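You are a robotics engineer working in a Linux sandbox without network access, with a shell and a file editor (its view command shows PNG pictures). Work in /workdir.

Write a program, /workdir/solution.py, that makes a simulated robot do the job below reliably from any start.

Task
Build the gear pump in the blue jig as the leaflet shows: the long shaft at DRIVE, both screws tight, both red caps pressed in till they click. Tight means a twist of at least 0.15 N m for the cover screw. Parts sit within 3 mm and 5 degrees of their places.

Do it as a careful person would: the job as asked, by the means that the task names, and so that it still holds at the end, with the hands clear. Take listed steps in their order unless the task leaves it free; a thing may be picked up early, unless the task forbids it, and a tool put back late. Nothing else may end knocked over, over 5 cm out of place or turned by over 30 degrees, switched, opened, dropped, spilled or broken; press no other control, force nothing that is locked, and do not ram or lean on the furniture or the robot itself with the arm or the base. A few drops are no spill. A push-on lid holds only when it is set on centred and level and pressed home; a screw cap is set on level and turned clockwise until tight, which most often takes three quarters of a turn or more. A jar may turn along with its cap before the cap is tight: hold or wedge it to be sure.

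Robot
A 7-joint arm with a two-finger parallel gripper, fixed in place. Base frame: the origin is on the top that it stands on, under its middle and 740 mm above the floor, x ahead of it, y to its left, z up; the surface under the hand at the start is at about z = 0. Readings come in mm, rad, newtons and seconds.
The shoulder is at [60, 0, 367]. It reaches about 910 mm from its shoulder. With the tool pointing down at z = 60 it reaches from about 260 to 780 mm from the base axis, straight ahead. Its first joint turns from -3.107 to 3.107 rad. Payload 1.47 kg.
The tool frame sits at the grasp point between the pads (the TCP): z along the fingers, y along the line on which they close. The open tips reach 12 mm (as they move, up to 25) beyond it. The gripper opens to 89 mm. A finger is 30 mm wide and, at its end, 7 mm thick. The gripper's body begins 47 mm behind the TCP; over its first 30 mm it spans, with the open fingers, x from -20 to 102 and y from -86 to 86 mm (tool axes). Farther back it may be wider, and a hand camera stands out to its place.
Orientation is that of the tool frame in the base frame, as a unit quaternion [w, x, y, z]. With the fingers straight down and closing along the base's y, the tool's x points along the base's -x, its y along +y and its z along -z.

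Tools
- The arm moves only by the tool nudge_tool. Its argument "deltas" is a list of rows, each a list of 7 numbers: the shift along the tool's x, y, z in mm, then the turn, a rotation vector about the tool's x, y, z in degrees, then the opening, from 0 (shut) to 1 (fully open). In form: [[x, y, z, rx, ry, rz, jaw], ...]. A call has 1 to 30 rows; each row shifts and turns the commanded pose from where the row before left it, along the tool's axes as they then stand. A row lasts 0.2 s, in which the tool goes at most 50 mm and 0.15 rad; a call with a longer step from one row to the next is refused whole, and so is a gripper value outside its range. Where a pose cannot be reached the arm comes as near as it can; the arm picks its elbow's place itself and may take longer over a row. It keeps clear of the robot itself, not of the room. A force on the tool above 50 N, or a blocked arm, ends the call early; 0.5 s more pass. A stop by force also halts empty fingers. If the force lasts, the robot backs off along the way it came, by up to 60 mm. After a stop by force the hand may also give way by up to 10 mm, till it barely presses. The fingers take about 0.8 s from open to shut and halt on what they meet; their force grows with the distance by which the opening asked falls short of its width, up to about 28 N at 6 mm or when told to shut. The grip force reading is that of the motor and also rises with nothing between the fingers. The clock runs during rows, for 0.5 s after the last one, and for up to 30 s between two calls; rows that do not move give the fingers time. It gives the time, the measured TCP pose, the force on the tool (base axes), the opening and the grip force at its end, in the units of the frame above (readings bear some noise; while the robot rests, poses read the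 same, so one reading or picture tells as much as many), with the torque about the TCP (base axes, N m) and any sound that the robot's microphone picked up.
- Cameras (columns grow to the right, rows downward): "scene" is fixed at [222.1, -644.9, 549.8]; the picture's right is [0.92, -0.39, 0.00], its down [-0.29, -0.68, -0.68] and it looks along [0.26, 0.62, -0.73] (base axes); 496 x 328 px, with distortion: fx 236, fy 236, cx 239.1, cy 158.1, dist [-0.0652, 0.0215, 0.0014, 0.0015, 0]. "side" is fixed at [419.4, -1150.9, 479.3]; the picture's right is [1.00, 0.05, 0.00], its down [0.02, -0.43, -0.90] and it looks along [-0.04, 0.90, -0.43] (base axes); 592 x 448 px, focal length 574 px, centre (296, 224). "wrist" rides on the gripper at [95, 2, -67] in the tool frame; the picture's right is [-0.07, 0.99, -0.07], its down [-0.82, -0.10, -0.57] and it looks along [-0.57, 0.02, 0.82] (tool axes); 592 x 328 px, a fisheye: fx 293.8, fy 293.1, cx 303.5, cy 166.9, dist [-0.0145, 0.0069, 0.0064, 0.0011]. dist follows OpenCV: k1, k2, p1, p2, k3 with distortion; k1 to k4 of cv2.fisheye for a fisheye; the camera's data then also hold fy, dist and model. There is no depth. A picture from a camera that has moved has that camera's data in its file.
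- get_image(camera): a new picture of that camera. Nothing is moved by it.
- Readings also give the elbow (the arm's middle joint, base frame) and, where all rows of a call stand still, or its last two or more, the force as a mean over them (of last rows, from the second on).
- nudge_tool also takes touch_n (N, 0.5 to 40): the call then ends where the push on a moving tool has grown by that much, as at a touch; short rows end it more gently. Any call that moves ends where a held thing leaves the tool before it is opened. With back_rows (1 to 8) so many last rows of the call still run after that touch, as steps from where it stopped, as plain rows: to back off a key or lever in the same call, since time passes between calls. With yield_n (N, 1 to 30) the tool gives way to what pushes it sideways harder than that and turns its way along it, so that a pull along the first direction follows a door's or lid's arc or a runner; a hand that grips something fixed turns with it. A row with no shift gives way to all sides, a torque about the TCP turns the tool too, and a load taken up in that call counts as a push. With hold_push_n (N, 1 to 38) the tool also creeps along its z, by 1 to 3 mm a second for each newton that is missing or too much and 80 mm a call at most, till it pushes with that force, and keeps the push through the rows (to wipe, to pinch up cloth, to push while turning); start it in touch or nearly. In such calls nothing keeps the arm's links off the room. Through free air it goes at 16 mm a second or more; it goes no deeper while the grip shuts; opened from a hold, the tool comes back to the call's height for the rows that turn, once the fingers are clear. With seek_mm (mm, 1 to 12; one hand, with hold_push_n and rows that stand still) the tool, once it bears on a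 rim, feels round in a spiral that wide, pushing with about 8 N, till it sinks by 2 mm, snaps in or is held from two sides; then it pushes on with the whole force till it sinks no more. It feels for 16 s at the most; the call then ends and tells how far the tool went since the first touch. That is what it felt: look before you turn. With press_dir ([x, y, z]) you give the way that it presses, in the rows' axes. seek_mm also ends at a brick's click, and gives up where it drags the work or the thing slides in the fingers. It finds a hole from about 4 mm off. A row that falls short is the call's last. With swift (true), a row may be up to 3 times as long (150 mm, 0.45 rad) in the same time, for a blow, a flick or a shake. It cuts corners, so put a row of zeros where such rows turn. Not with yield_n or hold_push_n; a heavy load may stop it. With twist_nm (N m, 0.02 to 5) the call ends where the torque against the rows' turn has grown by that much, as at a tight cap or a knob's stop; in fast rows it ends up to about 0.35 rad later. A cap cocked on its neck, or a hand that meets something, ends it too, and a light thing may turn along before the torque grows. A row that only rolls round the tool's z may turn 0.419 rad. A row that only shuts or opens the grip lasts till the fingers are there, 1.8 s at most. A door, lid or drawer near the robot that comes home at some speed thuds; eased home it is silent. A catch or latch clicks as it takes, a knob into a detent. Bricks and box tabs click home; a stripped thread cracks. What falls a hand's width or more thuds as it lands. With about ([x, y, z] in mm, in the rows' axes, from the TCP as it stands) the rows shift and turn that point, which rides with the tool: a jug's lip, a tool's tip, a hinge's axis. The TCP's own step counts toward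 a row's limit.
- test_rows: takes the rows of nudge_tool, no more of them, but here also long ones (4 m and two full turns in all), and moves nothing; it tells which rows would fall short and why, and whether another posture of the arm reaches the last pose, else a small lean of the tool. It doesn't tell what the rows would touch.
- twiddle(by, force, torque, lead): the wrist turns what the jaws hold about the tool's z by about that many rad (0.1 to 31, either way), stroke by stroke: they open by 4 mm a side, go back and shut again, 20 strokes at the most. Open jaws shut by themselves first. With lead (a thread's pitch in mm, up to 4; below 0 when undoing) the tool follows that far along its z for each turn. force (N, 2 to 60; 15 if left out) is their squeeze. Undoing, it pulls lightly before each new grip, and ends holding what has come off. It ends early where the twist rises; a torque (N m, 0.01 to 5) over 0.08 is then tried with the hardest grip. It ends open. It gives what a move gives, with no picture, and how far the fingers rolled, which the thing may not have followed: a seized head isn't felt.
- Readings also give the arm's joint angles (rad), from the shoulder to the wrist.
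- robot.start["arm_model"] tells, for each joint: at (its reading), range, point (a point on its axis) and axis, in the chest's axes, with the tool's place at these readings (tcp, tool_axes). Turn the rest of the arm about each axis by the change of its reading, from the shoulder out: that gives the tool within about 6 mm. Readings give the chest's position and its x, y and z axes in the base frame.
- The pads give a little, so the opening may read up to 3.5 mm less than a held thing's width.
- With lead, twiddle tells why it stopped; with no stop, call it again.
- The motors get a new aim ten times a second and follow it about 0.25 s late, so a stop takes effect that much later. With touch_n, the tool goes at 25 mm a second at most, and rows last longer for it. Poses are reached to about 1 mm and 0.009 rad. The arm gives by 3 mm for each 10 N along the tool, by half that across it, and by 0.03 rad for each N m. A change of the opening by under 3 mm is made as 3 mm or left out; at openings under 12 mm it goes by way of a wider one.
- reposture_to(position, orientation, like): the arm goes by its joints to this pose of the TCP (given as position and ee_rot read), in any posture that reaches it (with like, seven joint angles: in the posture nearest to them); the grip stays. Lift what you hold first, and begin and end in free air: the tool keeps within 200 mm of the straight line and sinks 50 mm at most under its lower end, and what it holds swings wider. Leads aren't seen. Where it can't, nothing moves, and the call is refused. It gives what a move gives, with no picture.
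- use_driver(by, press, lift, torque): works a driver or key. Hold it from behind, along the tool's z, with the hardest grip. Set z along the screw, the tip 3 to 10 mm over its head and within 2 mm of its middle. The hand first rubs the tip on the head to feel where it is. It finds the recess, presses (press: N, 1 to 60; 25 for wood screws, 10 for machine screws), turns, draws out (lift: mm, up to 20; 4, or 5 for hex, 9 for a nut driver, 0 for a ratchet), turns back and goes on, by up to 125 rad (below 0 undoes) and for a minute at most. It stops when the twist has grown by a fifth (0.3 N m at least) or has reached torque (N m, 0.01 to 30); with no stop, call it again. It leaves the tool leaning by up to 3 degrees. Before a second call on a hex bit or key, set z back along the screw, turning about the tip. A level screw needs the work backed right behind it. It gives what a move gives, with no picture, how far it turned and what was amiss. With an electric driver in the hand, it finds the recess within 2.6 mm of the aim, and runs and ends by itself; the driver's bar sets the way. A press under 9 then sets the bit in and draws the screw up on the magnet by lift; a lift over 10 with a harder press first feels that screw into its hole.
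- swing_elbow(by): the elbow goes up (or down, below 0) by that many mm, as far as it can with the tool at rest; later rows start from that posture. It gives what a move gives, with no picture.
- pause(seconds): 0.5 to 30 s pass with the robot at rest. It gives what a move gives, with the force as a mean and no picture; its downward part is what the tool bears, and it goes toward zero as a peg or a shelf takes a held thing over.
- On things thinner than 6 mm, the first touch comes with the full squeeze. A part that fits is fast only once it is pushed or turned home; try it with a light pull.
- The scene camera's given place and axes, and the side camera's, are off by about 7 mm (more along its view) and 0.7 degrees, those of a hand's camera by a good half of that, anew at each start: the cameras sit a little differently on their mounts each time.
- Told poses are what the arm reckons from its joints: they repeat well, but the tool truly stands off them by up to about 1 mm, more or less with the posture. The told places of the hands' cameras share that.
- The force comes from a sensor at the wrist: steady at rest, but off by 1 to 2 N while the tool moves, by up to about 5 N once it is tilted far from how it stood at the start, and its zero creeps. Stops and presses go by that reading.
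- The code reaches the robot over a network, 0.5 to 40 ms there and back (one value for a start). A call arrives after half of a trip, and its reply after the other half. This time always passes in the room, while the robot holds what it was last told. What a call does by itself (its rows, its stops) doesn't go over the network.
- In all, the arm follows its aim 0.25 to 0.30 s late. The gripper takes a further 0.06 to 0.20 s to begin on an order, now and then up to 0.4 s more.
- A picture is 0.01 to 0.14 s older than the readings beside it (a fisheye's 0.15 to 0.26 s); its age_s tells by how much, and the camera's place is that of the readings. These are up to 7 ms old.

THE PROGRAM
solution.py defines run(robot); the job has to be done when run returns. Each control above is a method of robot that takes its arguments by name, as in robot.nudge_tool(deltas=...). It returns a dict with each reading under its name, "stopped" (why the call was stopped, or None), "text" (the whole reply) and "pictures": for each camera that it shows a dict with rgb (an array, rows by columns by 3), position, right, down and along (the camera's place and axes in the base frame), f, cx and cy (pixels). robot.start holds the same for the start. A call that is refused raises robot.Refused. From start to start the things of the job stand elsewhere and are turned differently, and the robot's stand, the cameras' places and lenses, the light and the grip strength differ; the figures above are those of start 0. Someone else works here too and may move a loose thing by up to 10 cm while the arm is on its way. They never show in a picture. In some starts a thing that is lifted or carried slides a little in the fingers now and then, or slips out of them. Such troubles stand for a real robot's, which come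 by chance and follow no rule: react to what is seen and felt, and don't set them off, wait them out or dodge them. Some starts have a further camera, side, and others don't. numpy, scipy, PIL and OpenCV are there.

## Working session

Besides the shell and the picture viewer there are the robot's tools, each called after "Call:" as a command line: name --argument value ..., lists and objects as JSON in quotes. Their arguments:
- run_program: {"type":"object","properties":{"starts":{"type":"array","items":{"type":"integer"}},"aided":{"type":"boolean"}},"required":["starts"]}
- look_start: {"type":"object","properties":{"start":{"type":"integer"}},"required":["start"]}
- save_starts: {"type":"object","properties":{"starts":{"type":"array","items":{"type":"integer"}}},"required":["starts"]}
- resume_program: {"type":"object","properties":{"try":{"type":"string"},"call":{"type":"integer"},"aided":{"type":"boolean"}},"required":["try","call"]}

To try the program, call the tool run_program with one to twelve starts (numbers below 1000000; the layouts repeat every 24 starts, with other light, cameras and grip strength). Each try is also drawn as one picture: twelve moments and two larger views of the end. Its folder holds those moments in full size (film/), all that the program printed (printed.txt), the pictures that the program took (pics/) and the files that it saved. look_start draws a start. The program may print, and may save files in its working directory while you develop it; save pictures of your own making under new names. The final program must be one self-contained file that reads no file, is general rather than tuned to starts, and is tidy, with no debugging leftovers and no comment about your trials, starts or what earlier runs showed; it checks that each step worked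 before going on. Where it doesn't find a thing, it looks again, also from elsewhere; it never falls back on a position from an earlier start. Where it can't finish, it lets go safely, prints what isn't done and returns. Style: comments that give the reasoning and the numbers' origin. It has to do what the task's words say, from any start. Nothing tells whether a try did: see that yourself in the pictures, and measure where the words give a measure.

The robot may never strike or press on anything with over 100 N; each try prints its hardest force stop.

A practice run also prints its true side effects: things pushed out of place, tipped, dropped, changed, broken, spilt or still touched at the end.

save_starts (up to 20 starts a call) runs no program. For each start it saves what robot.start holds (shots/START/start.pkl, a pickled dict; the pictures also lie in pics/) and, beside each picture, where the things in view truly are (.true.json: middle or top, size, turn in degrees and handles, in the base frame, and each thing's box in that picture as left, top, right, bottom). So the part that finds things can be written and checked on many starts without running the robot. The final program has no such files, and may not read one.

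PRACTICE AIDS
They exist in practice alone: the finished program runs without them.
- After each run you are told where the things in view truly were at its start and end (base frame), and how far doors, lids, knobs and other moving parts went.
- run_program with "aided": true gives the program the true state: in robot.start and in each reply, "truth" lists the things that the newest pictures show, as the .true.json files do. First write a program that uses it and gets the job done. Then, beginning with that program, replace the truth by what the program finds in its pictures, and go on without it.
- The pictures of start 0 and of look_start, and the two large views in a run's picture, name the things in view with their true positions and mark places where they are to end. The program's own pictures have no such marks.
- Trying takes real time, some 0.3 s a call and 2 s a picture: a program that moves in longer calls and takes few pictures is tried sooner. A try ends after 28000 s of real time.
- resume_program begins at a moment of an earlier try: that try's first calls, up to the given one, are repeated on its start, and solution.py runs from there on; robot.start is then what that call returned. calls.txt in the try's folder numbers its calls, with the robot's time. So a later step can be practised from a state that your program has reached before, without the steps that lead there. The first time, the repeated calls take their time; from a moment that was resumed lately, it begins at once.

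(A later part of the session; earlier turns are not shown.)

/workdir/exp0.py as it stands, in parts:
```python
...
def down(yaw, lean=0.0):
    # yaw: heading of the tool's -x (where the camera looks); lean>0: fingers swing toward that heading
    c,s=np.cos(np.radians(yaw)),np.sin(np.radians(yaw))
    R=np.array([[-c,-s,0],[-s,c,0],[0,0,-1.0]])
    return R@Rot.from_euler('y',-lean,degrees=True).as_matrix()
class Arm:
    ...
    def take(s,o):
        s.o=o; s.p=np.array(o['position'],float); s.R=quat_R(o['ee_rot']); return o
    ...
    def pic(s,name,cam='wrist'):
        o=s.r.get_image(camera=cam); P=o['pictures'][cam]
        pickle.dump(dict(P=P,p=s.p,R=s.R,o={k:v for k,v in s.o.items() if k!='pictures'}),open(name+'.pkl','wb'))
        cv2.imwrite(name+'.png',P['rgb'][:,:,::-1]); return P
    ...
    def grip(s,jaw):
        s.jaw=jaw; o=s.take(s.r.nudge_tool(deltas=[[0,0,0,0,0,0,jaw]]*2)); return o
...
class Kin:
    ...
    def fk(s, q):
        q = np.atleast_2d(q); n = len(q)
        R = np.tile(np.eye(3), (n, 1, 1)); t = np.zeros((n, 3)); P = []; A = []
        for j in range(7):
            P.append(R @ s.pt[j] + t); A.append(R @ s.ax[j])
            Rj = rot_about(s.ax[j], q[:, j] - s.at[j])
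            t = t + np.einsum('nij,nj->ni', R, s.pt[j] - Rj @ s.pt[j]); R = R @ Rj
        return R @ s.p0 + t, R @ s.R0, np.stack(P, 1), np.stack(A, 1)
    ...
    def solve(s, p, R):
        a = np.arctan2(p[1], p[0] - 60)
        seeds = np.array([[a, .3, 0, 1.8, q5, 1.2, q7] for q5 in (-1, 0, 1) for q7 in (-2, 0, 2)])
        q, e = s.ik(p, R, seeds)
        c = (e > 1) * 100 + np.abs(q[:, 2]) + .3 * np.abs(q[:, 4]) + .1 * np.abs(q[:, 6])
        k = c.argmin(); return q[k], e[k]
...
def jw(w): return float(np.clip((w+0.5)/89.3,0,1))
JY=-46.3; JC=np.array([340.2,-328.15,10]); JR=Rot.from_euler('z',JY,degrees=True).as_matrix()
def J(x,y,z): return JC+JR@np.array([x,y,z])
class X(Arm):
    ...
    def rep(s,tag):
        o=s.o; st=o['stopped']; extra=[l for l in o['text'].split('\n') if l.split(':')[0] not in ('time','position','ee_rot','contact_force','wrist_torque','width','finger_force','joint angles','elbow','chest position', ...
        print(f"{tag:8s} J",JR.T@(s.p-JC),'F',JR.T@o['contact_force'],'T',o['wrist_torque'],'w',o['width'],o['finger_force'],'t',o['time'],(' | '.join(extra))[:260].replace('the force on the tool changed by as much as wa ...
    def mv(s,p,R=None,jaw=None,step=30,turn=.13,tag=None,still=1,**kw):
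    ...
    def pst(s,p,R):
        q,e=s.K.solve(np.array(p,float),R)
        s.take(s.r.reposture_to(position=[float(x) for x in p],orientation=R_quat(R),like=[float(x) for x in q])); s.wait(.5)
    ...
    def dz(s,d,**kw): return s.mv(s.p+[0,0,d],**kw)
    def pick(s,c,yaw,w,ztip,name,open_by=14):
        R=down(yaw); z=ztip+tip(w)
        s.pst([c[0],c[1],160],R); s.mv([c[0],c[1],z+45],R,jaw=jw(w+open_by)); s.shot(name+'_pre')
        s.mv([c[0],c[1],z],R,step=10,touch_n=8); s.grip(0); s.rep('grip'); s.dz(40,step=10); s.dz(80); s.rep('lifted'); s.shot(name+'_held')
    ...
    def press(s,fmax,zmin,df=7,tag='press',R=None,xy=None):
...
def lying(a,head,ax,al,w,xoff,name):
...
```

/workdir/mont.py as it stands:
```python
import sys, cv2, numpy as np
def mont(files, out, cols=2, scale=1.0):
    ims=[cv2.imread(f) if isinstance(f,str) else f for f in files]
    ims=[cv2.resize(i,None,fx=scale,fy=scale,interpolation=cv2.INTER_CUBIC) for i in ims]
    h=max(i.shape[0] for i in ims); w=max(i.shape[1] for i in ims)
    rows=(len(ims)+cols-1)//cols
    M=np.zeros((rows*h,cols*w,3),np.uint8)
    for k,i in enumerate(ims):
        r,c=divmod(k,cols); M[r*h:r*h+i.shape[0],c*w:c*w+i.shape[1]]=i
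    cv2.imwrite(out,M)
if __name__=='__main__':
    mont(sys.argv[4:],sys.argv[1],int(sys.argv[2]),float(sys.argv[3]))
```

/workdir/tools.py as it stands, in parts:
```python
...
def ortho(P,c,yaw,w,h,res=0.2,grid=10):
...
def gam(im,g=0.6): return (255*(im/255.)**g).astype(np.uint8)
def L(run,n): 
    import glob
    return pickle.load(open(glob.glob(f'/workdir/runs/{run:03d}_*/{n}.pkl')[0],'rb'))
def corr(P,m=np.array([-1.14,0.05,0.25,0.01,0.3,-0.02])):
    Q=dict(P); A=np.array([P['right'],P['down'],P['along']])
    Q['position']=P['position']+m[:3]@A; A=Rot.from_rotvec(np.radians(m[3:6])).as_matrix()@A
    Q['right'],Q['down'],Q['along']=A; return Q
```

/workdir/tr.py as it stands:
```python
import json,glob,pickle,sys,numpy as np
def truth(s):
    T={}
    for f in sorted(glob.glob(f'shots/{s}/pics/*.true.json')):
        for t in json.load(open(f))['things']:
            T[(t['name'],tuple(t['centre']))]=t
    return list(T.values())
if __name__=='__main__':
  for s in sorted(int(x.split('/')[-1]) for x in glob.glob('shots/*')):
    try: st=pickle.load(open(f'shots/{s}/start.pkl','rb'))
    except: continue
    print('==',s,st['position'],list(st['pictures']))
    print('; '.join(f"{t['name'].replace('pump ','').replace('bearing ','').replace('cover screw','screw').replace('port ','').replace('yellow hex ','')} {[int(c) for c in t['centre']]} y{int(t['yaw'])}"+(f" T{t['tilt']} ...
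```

View /workdir/v/a.png

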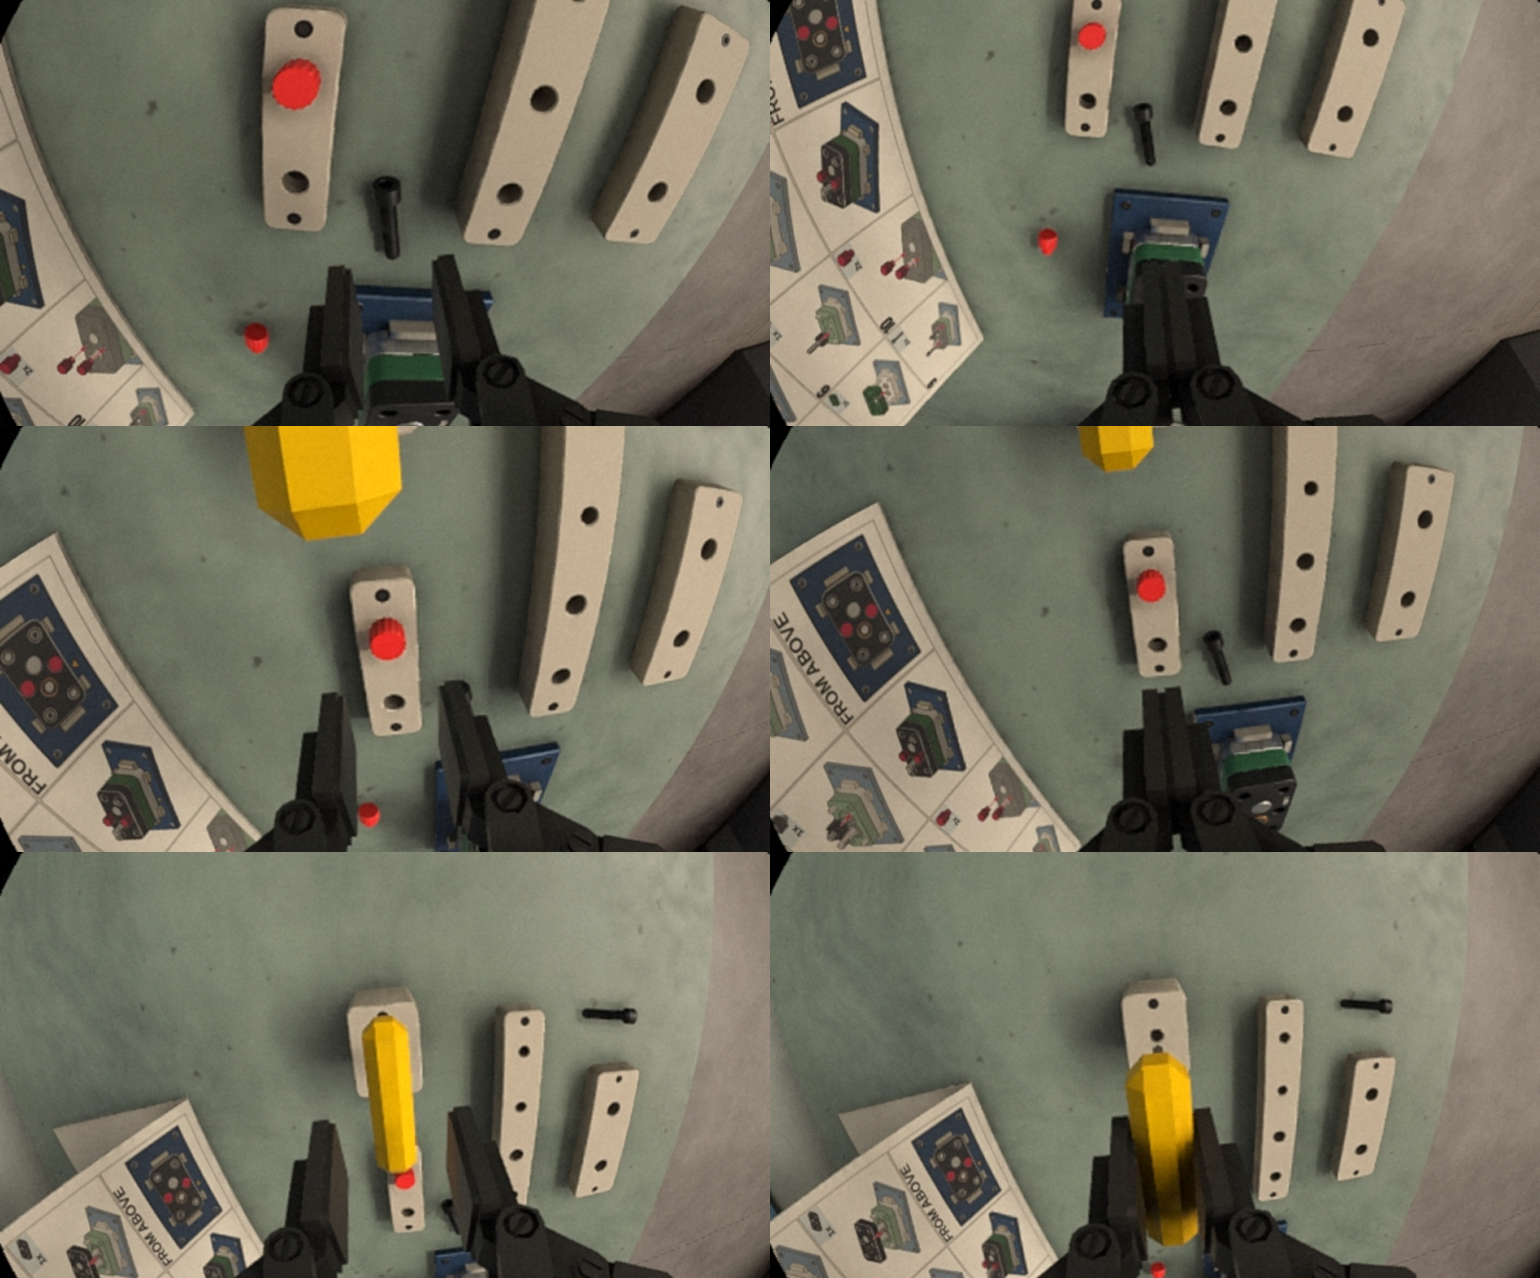

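View /workdir/runs/012_start0/film.png

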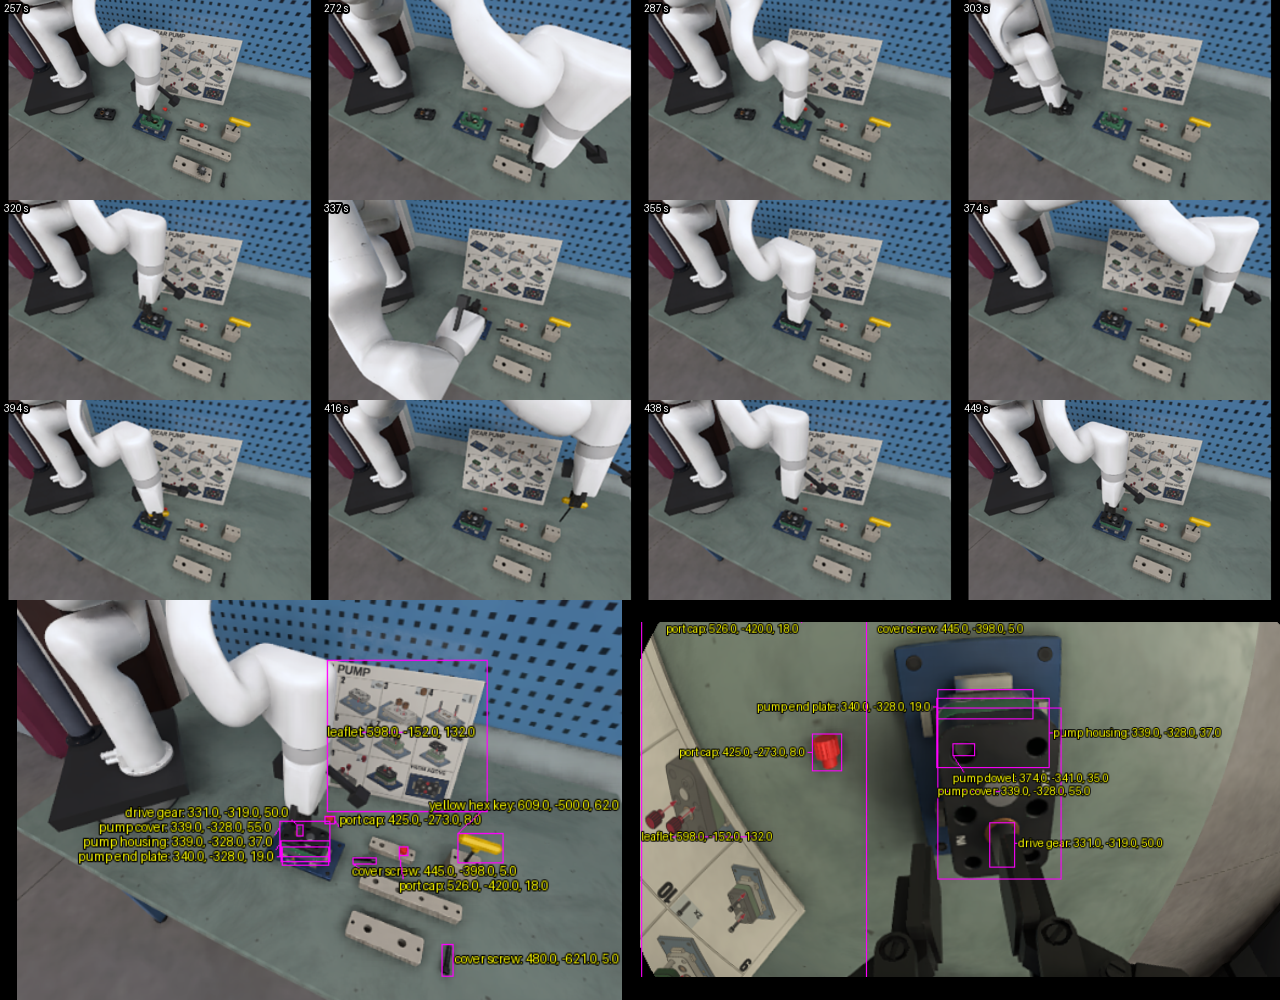

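```bash
cd /workdir; cat > t1.py <<'E'
from tools import *
from mont import mont
ims=[]
for n in ['screw_pre','screw_held','cap0_rel','screw_in']:
    P=corr(L(12,n)['P']); ims.append(gam(ortho(P,[425,-273,7],0,60,60,.15)))
for n in ['screw_pre']:
    P=corr(L(12,n)['P']); ims.append(gam(ortho(P,[445,-400,5],0,60,60,.15)))
for n in ['key_pre']:
    P=corr(L(12,n)['P']); ims.append(gam(ortho(P,[480,-621,5],0,60,60,.15)))
mont(ims,'v/a.png',3)
E
python3 t1.py; python3 -c "
from tr import *
for t in truth(0): print(t)"
```

```text
{'name': 'pump end plate', 'centre': [342.0, -153.0, 9.0], 'size': [92.0, 54.0, 18.0], 'yaw': 149.0, 'tilt': 0, 'foot_top_z': [0.0, 18.0], 'box': [270, -48, 346, 32]}
{'name': 'pump housing', 'centre': [196.0, -393.0, 9.0], 'size': [92.0, 54.0, 18.0], 'yaw': -89.0, 'tilt': 0, 'foot_top_z': [0.0, 18.0], 'box': [52, -117, 159, -33]}
{'name': 'drive gear', 'centre': [283.0, -495.0, 34.0], 'size': [30.0, 29.0, 68.0], 'yaw': 156.0, 'tilt': 0, 'foot_top_z': [0.0, 67.0], 'box': [23, -10, 70, 31]}
{'name': 'idler gear', 'centre': [419.0, -570.0, 27.0], 'size': [30.0, 29.0, 42.0], 'yaw': -46.0, 'tilt': 0, 'foot_top_z': [6.0, 47.0], 'box': [34, 95, 55, 119]}
{'name': 'pump cover', 'centre': [159.0, -193.0, 9.0], 'size': [92.0, 54.0, 18.0], 'yaw': -30.0, 'tilt': 0, 'foot_top_z': [0.0, 17.0], 'box': [217, -169, 296, -100]}
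{'name': 'bearing bush', 'centre': [317.0, -226.0, 7.0], 'size': [18.0, 18.0, 14.0], 'yaw': 28.0, 'tilt': 0, 'foot_top_z': [0.0, 14.0], 'box': [233, -30, 252, -14]}
{'name': 'pump dowel', 'centre': [435.0, -456.0, 25.0], 'size': [10.0, 10.0, 42.0], 'yaw': -46.0, 'tilt': 0, 'foot_top_z': [4.0, 46.0], 'box': [89, 96, 104, 111]}
{'name': 'bearing bush', 'centre': [330.0, -565.0, 7.0], 'size': [18.0, 18.0, 14.0], 'yaw': -9.0, 'tilt': 0, 'foot_top_z': [0.0, 14.0], 'box': [28, 42, 45, 59]}
{'name': 'pump dowel', 'centre': [466.0, -488.0, 25.0], 'size': [10.0, 10.0, 42.0], 'yaw': -46.0, 'tilt': 0, 'foot_top_z': [4.0, 46.0], 'box': [81, 119, 94, 133]}
{'name': 'cover screw', 'centre': [445.0, -400.0, 5.0], 'size': [13.0, 13.0, 48.0], 'yaw': -140.0, 'tilt': 85, 'foot_top_z': [-5.0, 15.0], 'box': [129, 78, 144, 113]}
{'name': 'cover screw', 'centre': [480.0, -621.0, 5.0], 'size': [13.0, 13.0, 48.0], 'yaw': 113.0, 'tilt': 85, 'foot_top_z': [-5.0, 15.0], 'box': [35, 125, 59, 147]}
{'name': 'port cap', 'centre': [425.0, -273.0, 8.0], 'size': [16.0, 16.0, 20.0], 'yaw': 129.0, 'tilt': 90, 'foot_top_z': [0.0, 16.0], 'box': [207, 58, 224, 77]}
{'name': 'port cap', 'centre': [525.0, -420.0, 18.0], 'size': [16.0, 16.0, 20.0], 'yaw': -46.0, 'tilt': 0, 'foot_top_z': [8.0, 28.0], 'box': [132, 144, 144, 158]}
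{'name': 'leaflet', 'centre': [598.0, -152.0, 132.0], 'size': [420.0, 193.0, 265.0], 'yaw': -40.0, 'tilt': 0, 'foot_top_z': [0.0, 265.0], 'box': [212, 19, 550, 363]}
{'name': 'yellow hex key', 'centre': [608.0, -500.0, 62.0], 'size': [72.0, 18.0, 116.0], 'yaw': -46.0, 'tilt': 0, 'foot_top_z': [4.0, 120.0], 'handles': [[608.0, -500.0, 110.0]], 'box': [86, 203, 118, 251]}
```

View /workdir/v/a.png

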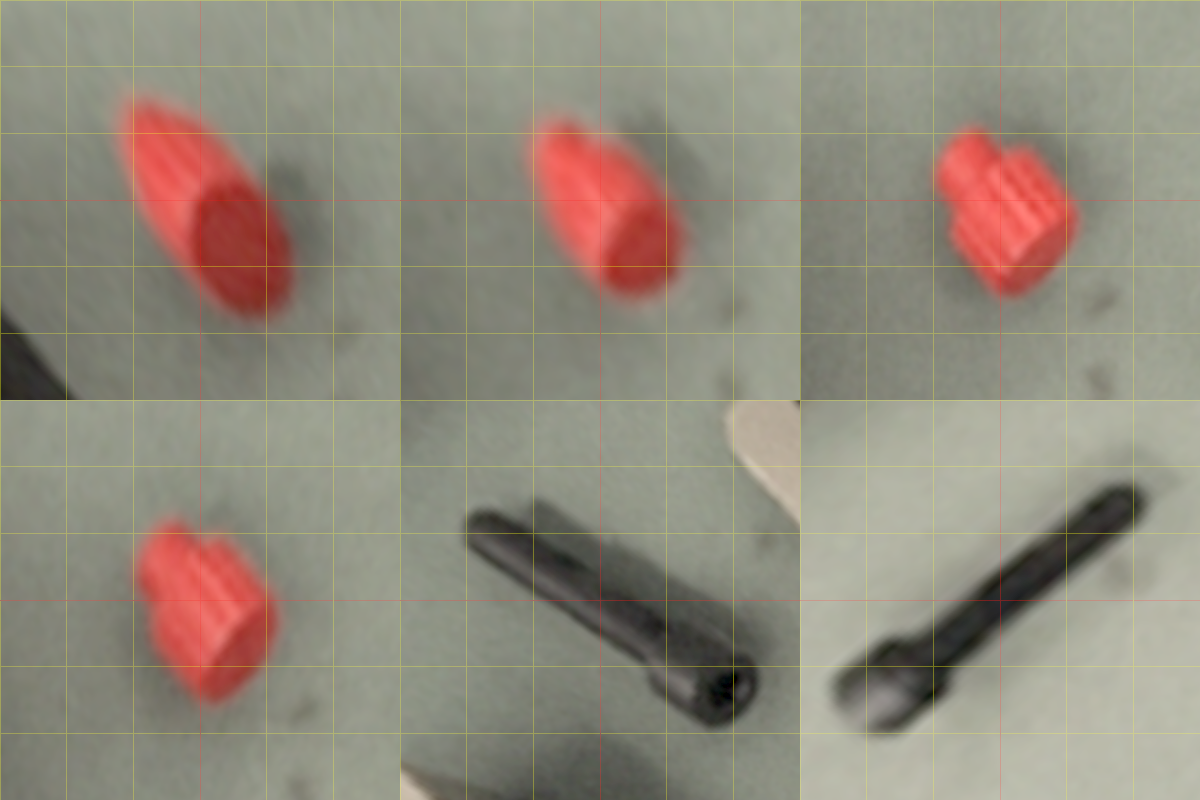

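```bash
cd /workdir; cat > solution.py <<'E'
import sys; sys.path.insert(0,'/workdir')
from exp0 import *
def axis(hd,t):
    hd=np.radians(hd); t=np.radians(t); return np.array([np.cos(hd)*np.sin(t),np.sin(hd)*np.sin(t),np.cos(t)])
def run(robot):
    a=X(robot); Y=JY+180; R=down(Y)
    ax=axis(-33,85); c=np.array([445,-400,4.9])
    hT,aT=lying(a,c-8*ax,ax,0,8,0,'shank')
    ax2=axis(-60,85); Rg=down(120,0); tgt=J(110,-70,-5.1)
    a.mv(tgt-Rg@hT+[0,0,40],Rg); a.mv(tgt-Rg@hT-[0,0,3],Rg,step=4,touch_n=2,tag='set'); a.grip(jw(22)); a.dz(60,still=2); a.pic('restaged')
    hT,aT=lying(a,tgt+28*ax2,ax2,8,13,6,'screw'); tipT=hT-44*aT
    lean=-np.degrees(np.arctan2(aT[0],-aT[2])); Ri=down(JY-90,lean); print('lean',lean,Ri@aT)
    a.pst(J(33,-16,140)-Ri@tipT,Ri); a.mv(J(33,-16,53+4)-Ri@tipT,Ri,still=2,tag='above'); a.pic('screw_above'); a.pic('screw_above_s','side')
    a.mv(J(33,-16,53-18)-Ri@tipT,Ri,step=2,touch_n=3,tag='down',still=2); print('tip',JR.T@(a.p+a.R@tipT-JC)); a.pic('screw_down')
    a.grip(jw(24)); a.dz(50,still=2); a.pic('screw_rel')
    a.dz(60); a.pst(J(33,-16,150),R); a.mv(J(33,-16,105),R,jaw=0,still=3); a.pic('screw_top')
    a.mv(J(33,-16,53+24),R,step=3,touch_n=3,tag='head')
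    z=a.p[2]; a.dz(4); a.grip(jw(24)); a.mv(J(33,-16,z-10-6),R,step=3,touch_n=5,tag='around')
    for k in range(2):
        a.take(robot.twiddle(by=31,force=28,torque=.3,lead=1.25)); a.rep('twiddle'); print(a.o['text'][-200:])
        a.jaw=jw(a.o['width'])
    a.dz(40,still=2); a.pic('screw_in')
    a.grip(0); a.mv(J(33,-16,53+24),R,step=3,touch_n=3,tag='head'); zh=a.p[2]-24.2; a.dz(100)
    # caps
    Rc=down(JY+90)
    a.pick([525,-420],JY+90,16,23,'cap0')
    a.mv(J(0,17,150),R); a.mv(J(0,17,53+15+25+4),R,tag='above'); a.mv(J(0,17,53+15+25-10),R,step=2,touch_n=3,tag='down')
    a.grip(jw(26)); a.dz(30,still=2); a.pic('cap0_rel'); a.grip(0); a.mv(J(0,17,53+12+24),R,step=3,touch_n=3,tag='captop'); a.press(44,0,R=R); a.dz(40,still=2); a.pic('cap0_in')
    ax=axis(-50,90)
    hT,aT=lying(a,np.array([425,-273,8])+4*ax,ax,5,16,-9,'cap1'); tipT=hT-14*aT
    lean=-np.degrees(np.arctan2(aT[0],-aT[2])); Ri=down(JY-90,lean); print('lean',lean,Ri@aT)
    a.pst(J(0,-17,140)-Ri@tipT,Ri); a.mv(J(0,-17,53+4)-Ri@tipT,Ri,still=2,tag='above'); a.pic('cap1_above'); a.pic('cap1_above_s','side')
    a.mv(J(0,-17,53-7)-Ri@tipT,Ri,step=2,touch_n=4,tag='down',still=2); print('tip',JR.T@(a.p+a.R@tipT-JC)); a.pic('cap1_down')
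    a.grip(jw(26)); a.dz(50,still=2); a.pic('cap1_rel')
    a.dz(60); a.pst(J(0,-17,150),R); a.mv(J(0,-17,110),R,jaw=0,still=3); a.pic('cap1_top')
    a.mv(J(0,-17,53+12+24),R,step=3,touch_n=3,tag='captop'); a.press(44,0,R=R); a.dz(40,still=2); a.pic('cap1_in'); a.dz(80)
E
```

```text
(no output)
```

Call:
resume_program --try "011_start0" --call 258

```text
start 0: the program crashed; ended at 440 s after 91 calls; force stops 0; side effects: op plug0 is still touched; picture: runs/013_start0/film.png
truly, at the start (base frame, mm): pump end plate middle [342.0, -153.0, 9.0], turned 149.0 degrees; pump housing middle [196.0, -393.0, 9.0], turned -89.0 degrees; drive gear middle [283.0, -495.0, 34.0], turned 156.0 degrees; idler gear middle [419.0, -570.0, 27.0], turned -46.0 degrees; pump cover middle [159.0, -193.0, 9.0], turned -30.0 degrees; bearing bush middle [317.0, -226.0, 7.0], turned 28.0 degrees; pump dowel middle [435.0, -456.0, 25.0], turned -46.0 degrees; bearing bush middle [330.0, -565.0, 7.0], turned -9.0 degrees; pump dowel middle [466.0, -488.0, 25.0], turned -46.0 degrees; cover screw middle [445.0, -400.0, 5.0], turned -140.0 degrees; cover screw middle [480.0, -621.0, 5.0], turned 113.0 degrees; port cap middle [425.0, -273.0, 8.0], turned 129.0 degrees; port cap middle [525.0, -420.0, 18.0], turned -46.0 degrees; leaflet middle [598.0, -152.0, 132.0], turned -40.0 degrees; yellow hex key middle [608.0, -500.0, 62.0], turned -46.0 degrees
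truly, at the end (base frame, mm): pump end plate middle [340.0, -327.0, 19.0], turned 134.0 degrees; pump housing middle [340.0, -328.0, 37.0], turned -46.0 degrees; drive gear middle [331.0, -319.0, 50.0], turned 157.0 degrees; pump cover middle [340.0, -328.0, 55.0], turned -46.0 degrees; pump dowel middle [374.0, -341.0, 35.0], turned -58.0 degrees; cover screw middle [370.0, -463.0, 5.0], turned -168.0 degrees; cover screw middle [480.0, -621.0, 5.0], turned 113.0 degrees; port cap middle [425.0, -272.0, 167.0], turned 41.0 degrees; port cap middle [352.0, -316.0, 64.0], turned 32.0 degrees; leaflet middle [598.0, -152.0, 132.0], turned -40.0 degrees; yellow hex key middle [608.0, -500.0, 62.0], turned -46.0 degrees
02, 0.03, -0.02] w 15.9 27.6 t 402.6 
above    J [-0.3  17.85 98.2 ] F [0.07 0.07 3.6 ] T [0.08, 0.04, -0.03] w 15.9 27.8 t 408.1 
down     J [-0.09 17.93 98.3 ] F [0.07 0.07 1.  ] T [0.05, 0.04, -0.01] w 15.9 28.2 t 409.0 stopped in row 2: TOUCH
captop   J [-0.02 18.14 89.7 ] F [ 0.29 -0.13  1.  ] T [0.04, 0.02, -0.02] w 0.0 22.1 t 416.3 
press    J [-0.02 18.   89.5 ] F [ 0.5 -0.2  7.9] T [0.05, 0.07, -0.02] w 0.0 22.1 t 417.4 
press    J [ 0.19 18.08 89.3 ] F [-0.28 -0.29 15.3 ] T [0.02, 0.0, -0.02] w 0.0 22.0 t 418.5 
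press    J [-0.01 17.72 89.  ] F [ 1.06  0.24 19.9 ] T [-0.06, -0.06, -0.01] w 0.0 22.2 t 419.6 
press    J [ 0.12 18.14 88.1 ] F [ 1.13  0.03 25.3 ] T [-0.03, 0.01, -0.02] w 0.0 22.0 t 420.8 heard: snap
press    J [ 0.26 18.15 88.  ] F [ 1.77  0.11 30.2 ] T [-0.04, 0.05, -0.02] w 0.0 21.8 t 421.9 
press    J [ 0.19 18.08 87.9 ] F [-0.79  0.62 39.4 ] T [0.05, 0.11, -0.03] w 0.0 22.5 t 423.0 
press    J [ 0.19 18.22 87.9 ] F [ 1.29 -0.54 41.4 ] T [-0.05, 0.08, -0.02] w 0.0 22.4 t 424.1 
relax    J [ 0.83 18.02 88.3 ] F [-1.4  -0.46  2.5 ] T [-0.03, 0.06, -0.03] w 0.0 22.7 t 425.1 
table    J [34.93 98.72 16.1 ] F [-0.08  0.21  0.8 ] T [0.01, 0.08, -0.01] w 28.1 0.2 t 434.1 stopped in row 17: TOUCH
grip     J [34.86 98.64 17.  ] F [0.13 0.29 0.  ] T [0.0, 0.05, -0.02] w 15.9 27.6 t 436.4 
head in tool [-10.43   0.15  20.  ] axis [ 1.    0.   -0.09]
lifted   J [ 34.21  99.12 176.7 ] F [-0.01  0.28  0.  ] T [0.0, 0.03, -0.02] w 15.9 27.9 t 439.6 
lean -84.91542734503362 [ 0. -0.  1.]
Traceback (most recent call last):
  File "solution.py", line 32, in run
    a.pst(J(0,-17,140)-Ri@tipT,Ri); a.mv(J(0,-17,53+4)-Ri@tipT,Ri,still=2,tag='above'); a.pic('cap1_above'); a.pic('cap1_above_s','side')
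    ~~~~~^^^^^^^^^^^^^^^^^^^^^^^^^
  File "/workdir/exp0.py", line 102, in pst
    s.take(s.r.reposture_to(position=[float(x) for x in p],orientation=R_quat(R),like=[float(x) for x in q])); s.wait(.5)
           ~~~~~~~~~~~~~~~~^^^^^^^^^^^^^^^^^^^^^^^^^^^^^^^^^^^^^^^^^^^^^^^^^^^^^^^^^^^^^^^^^^^^^^^^^^^^^^^^^
Refused: it found no way there; nothing moved
```

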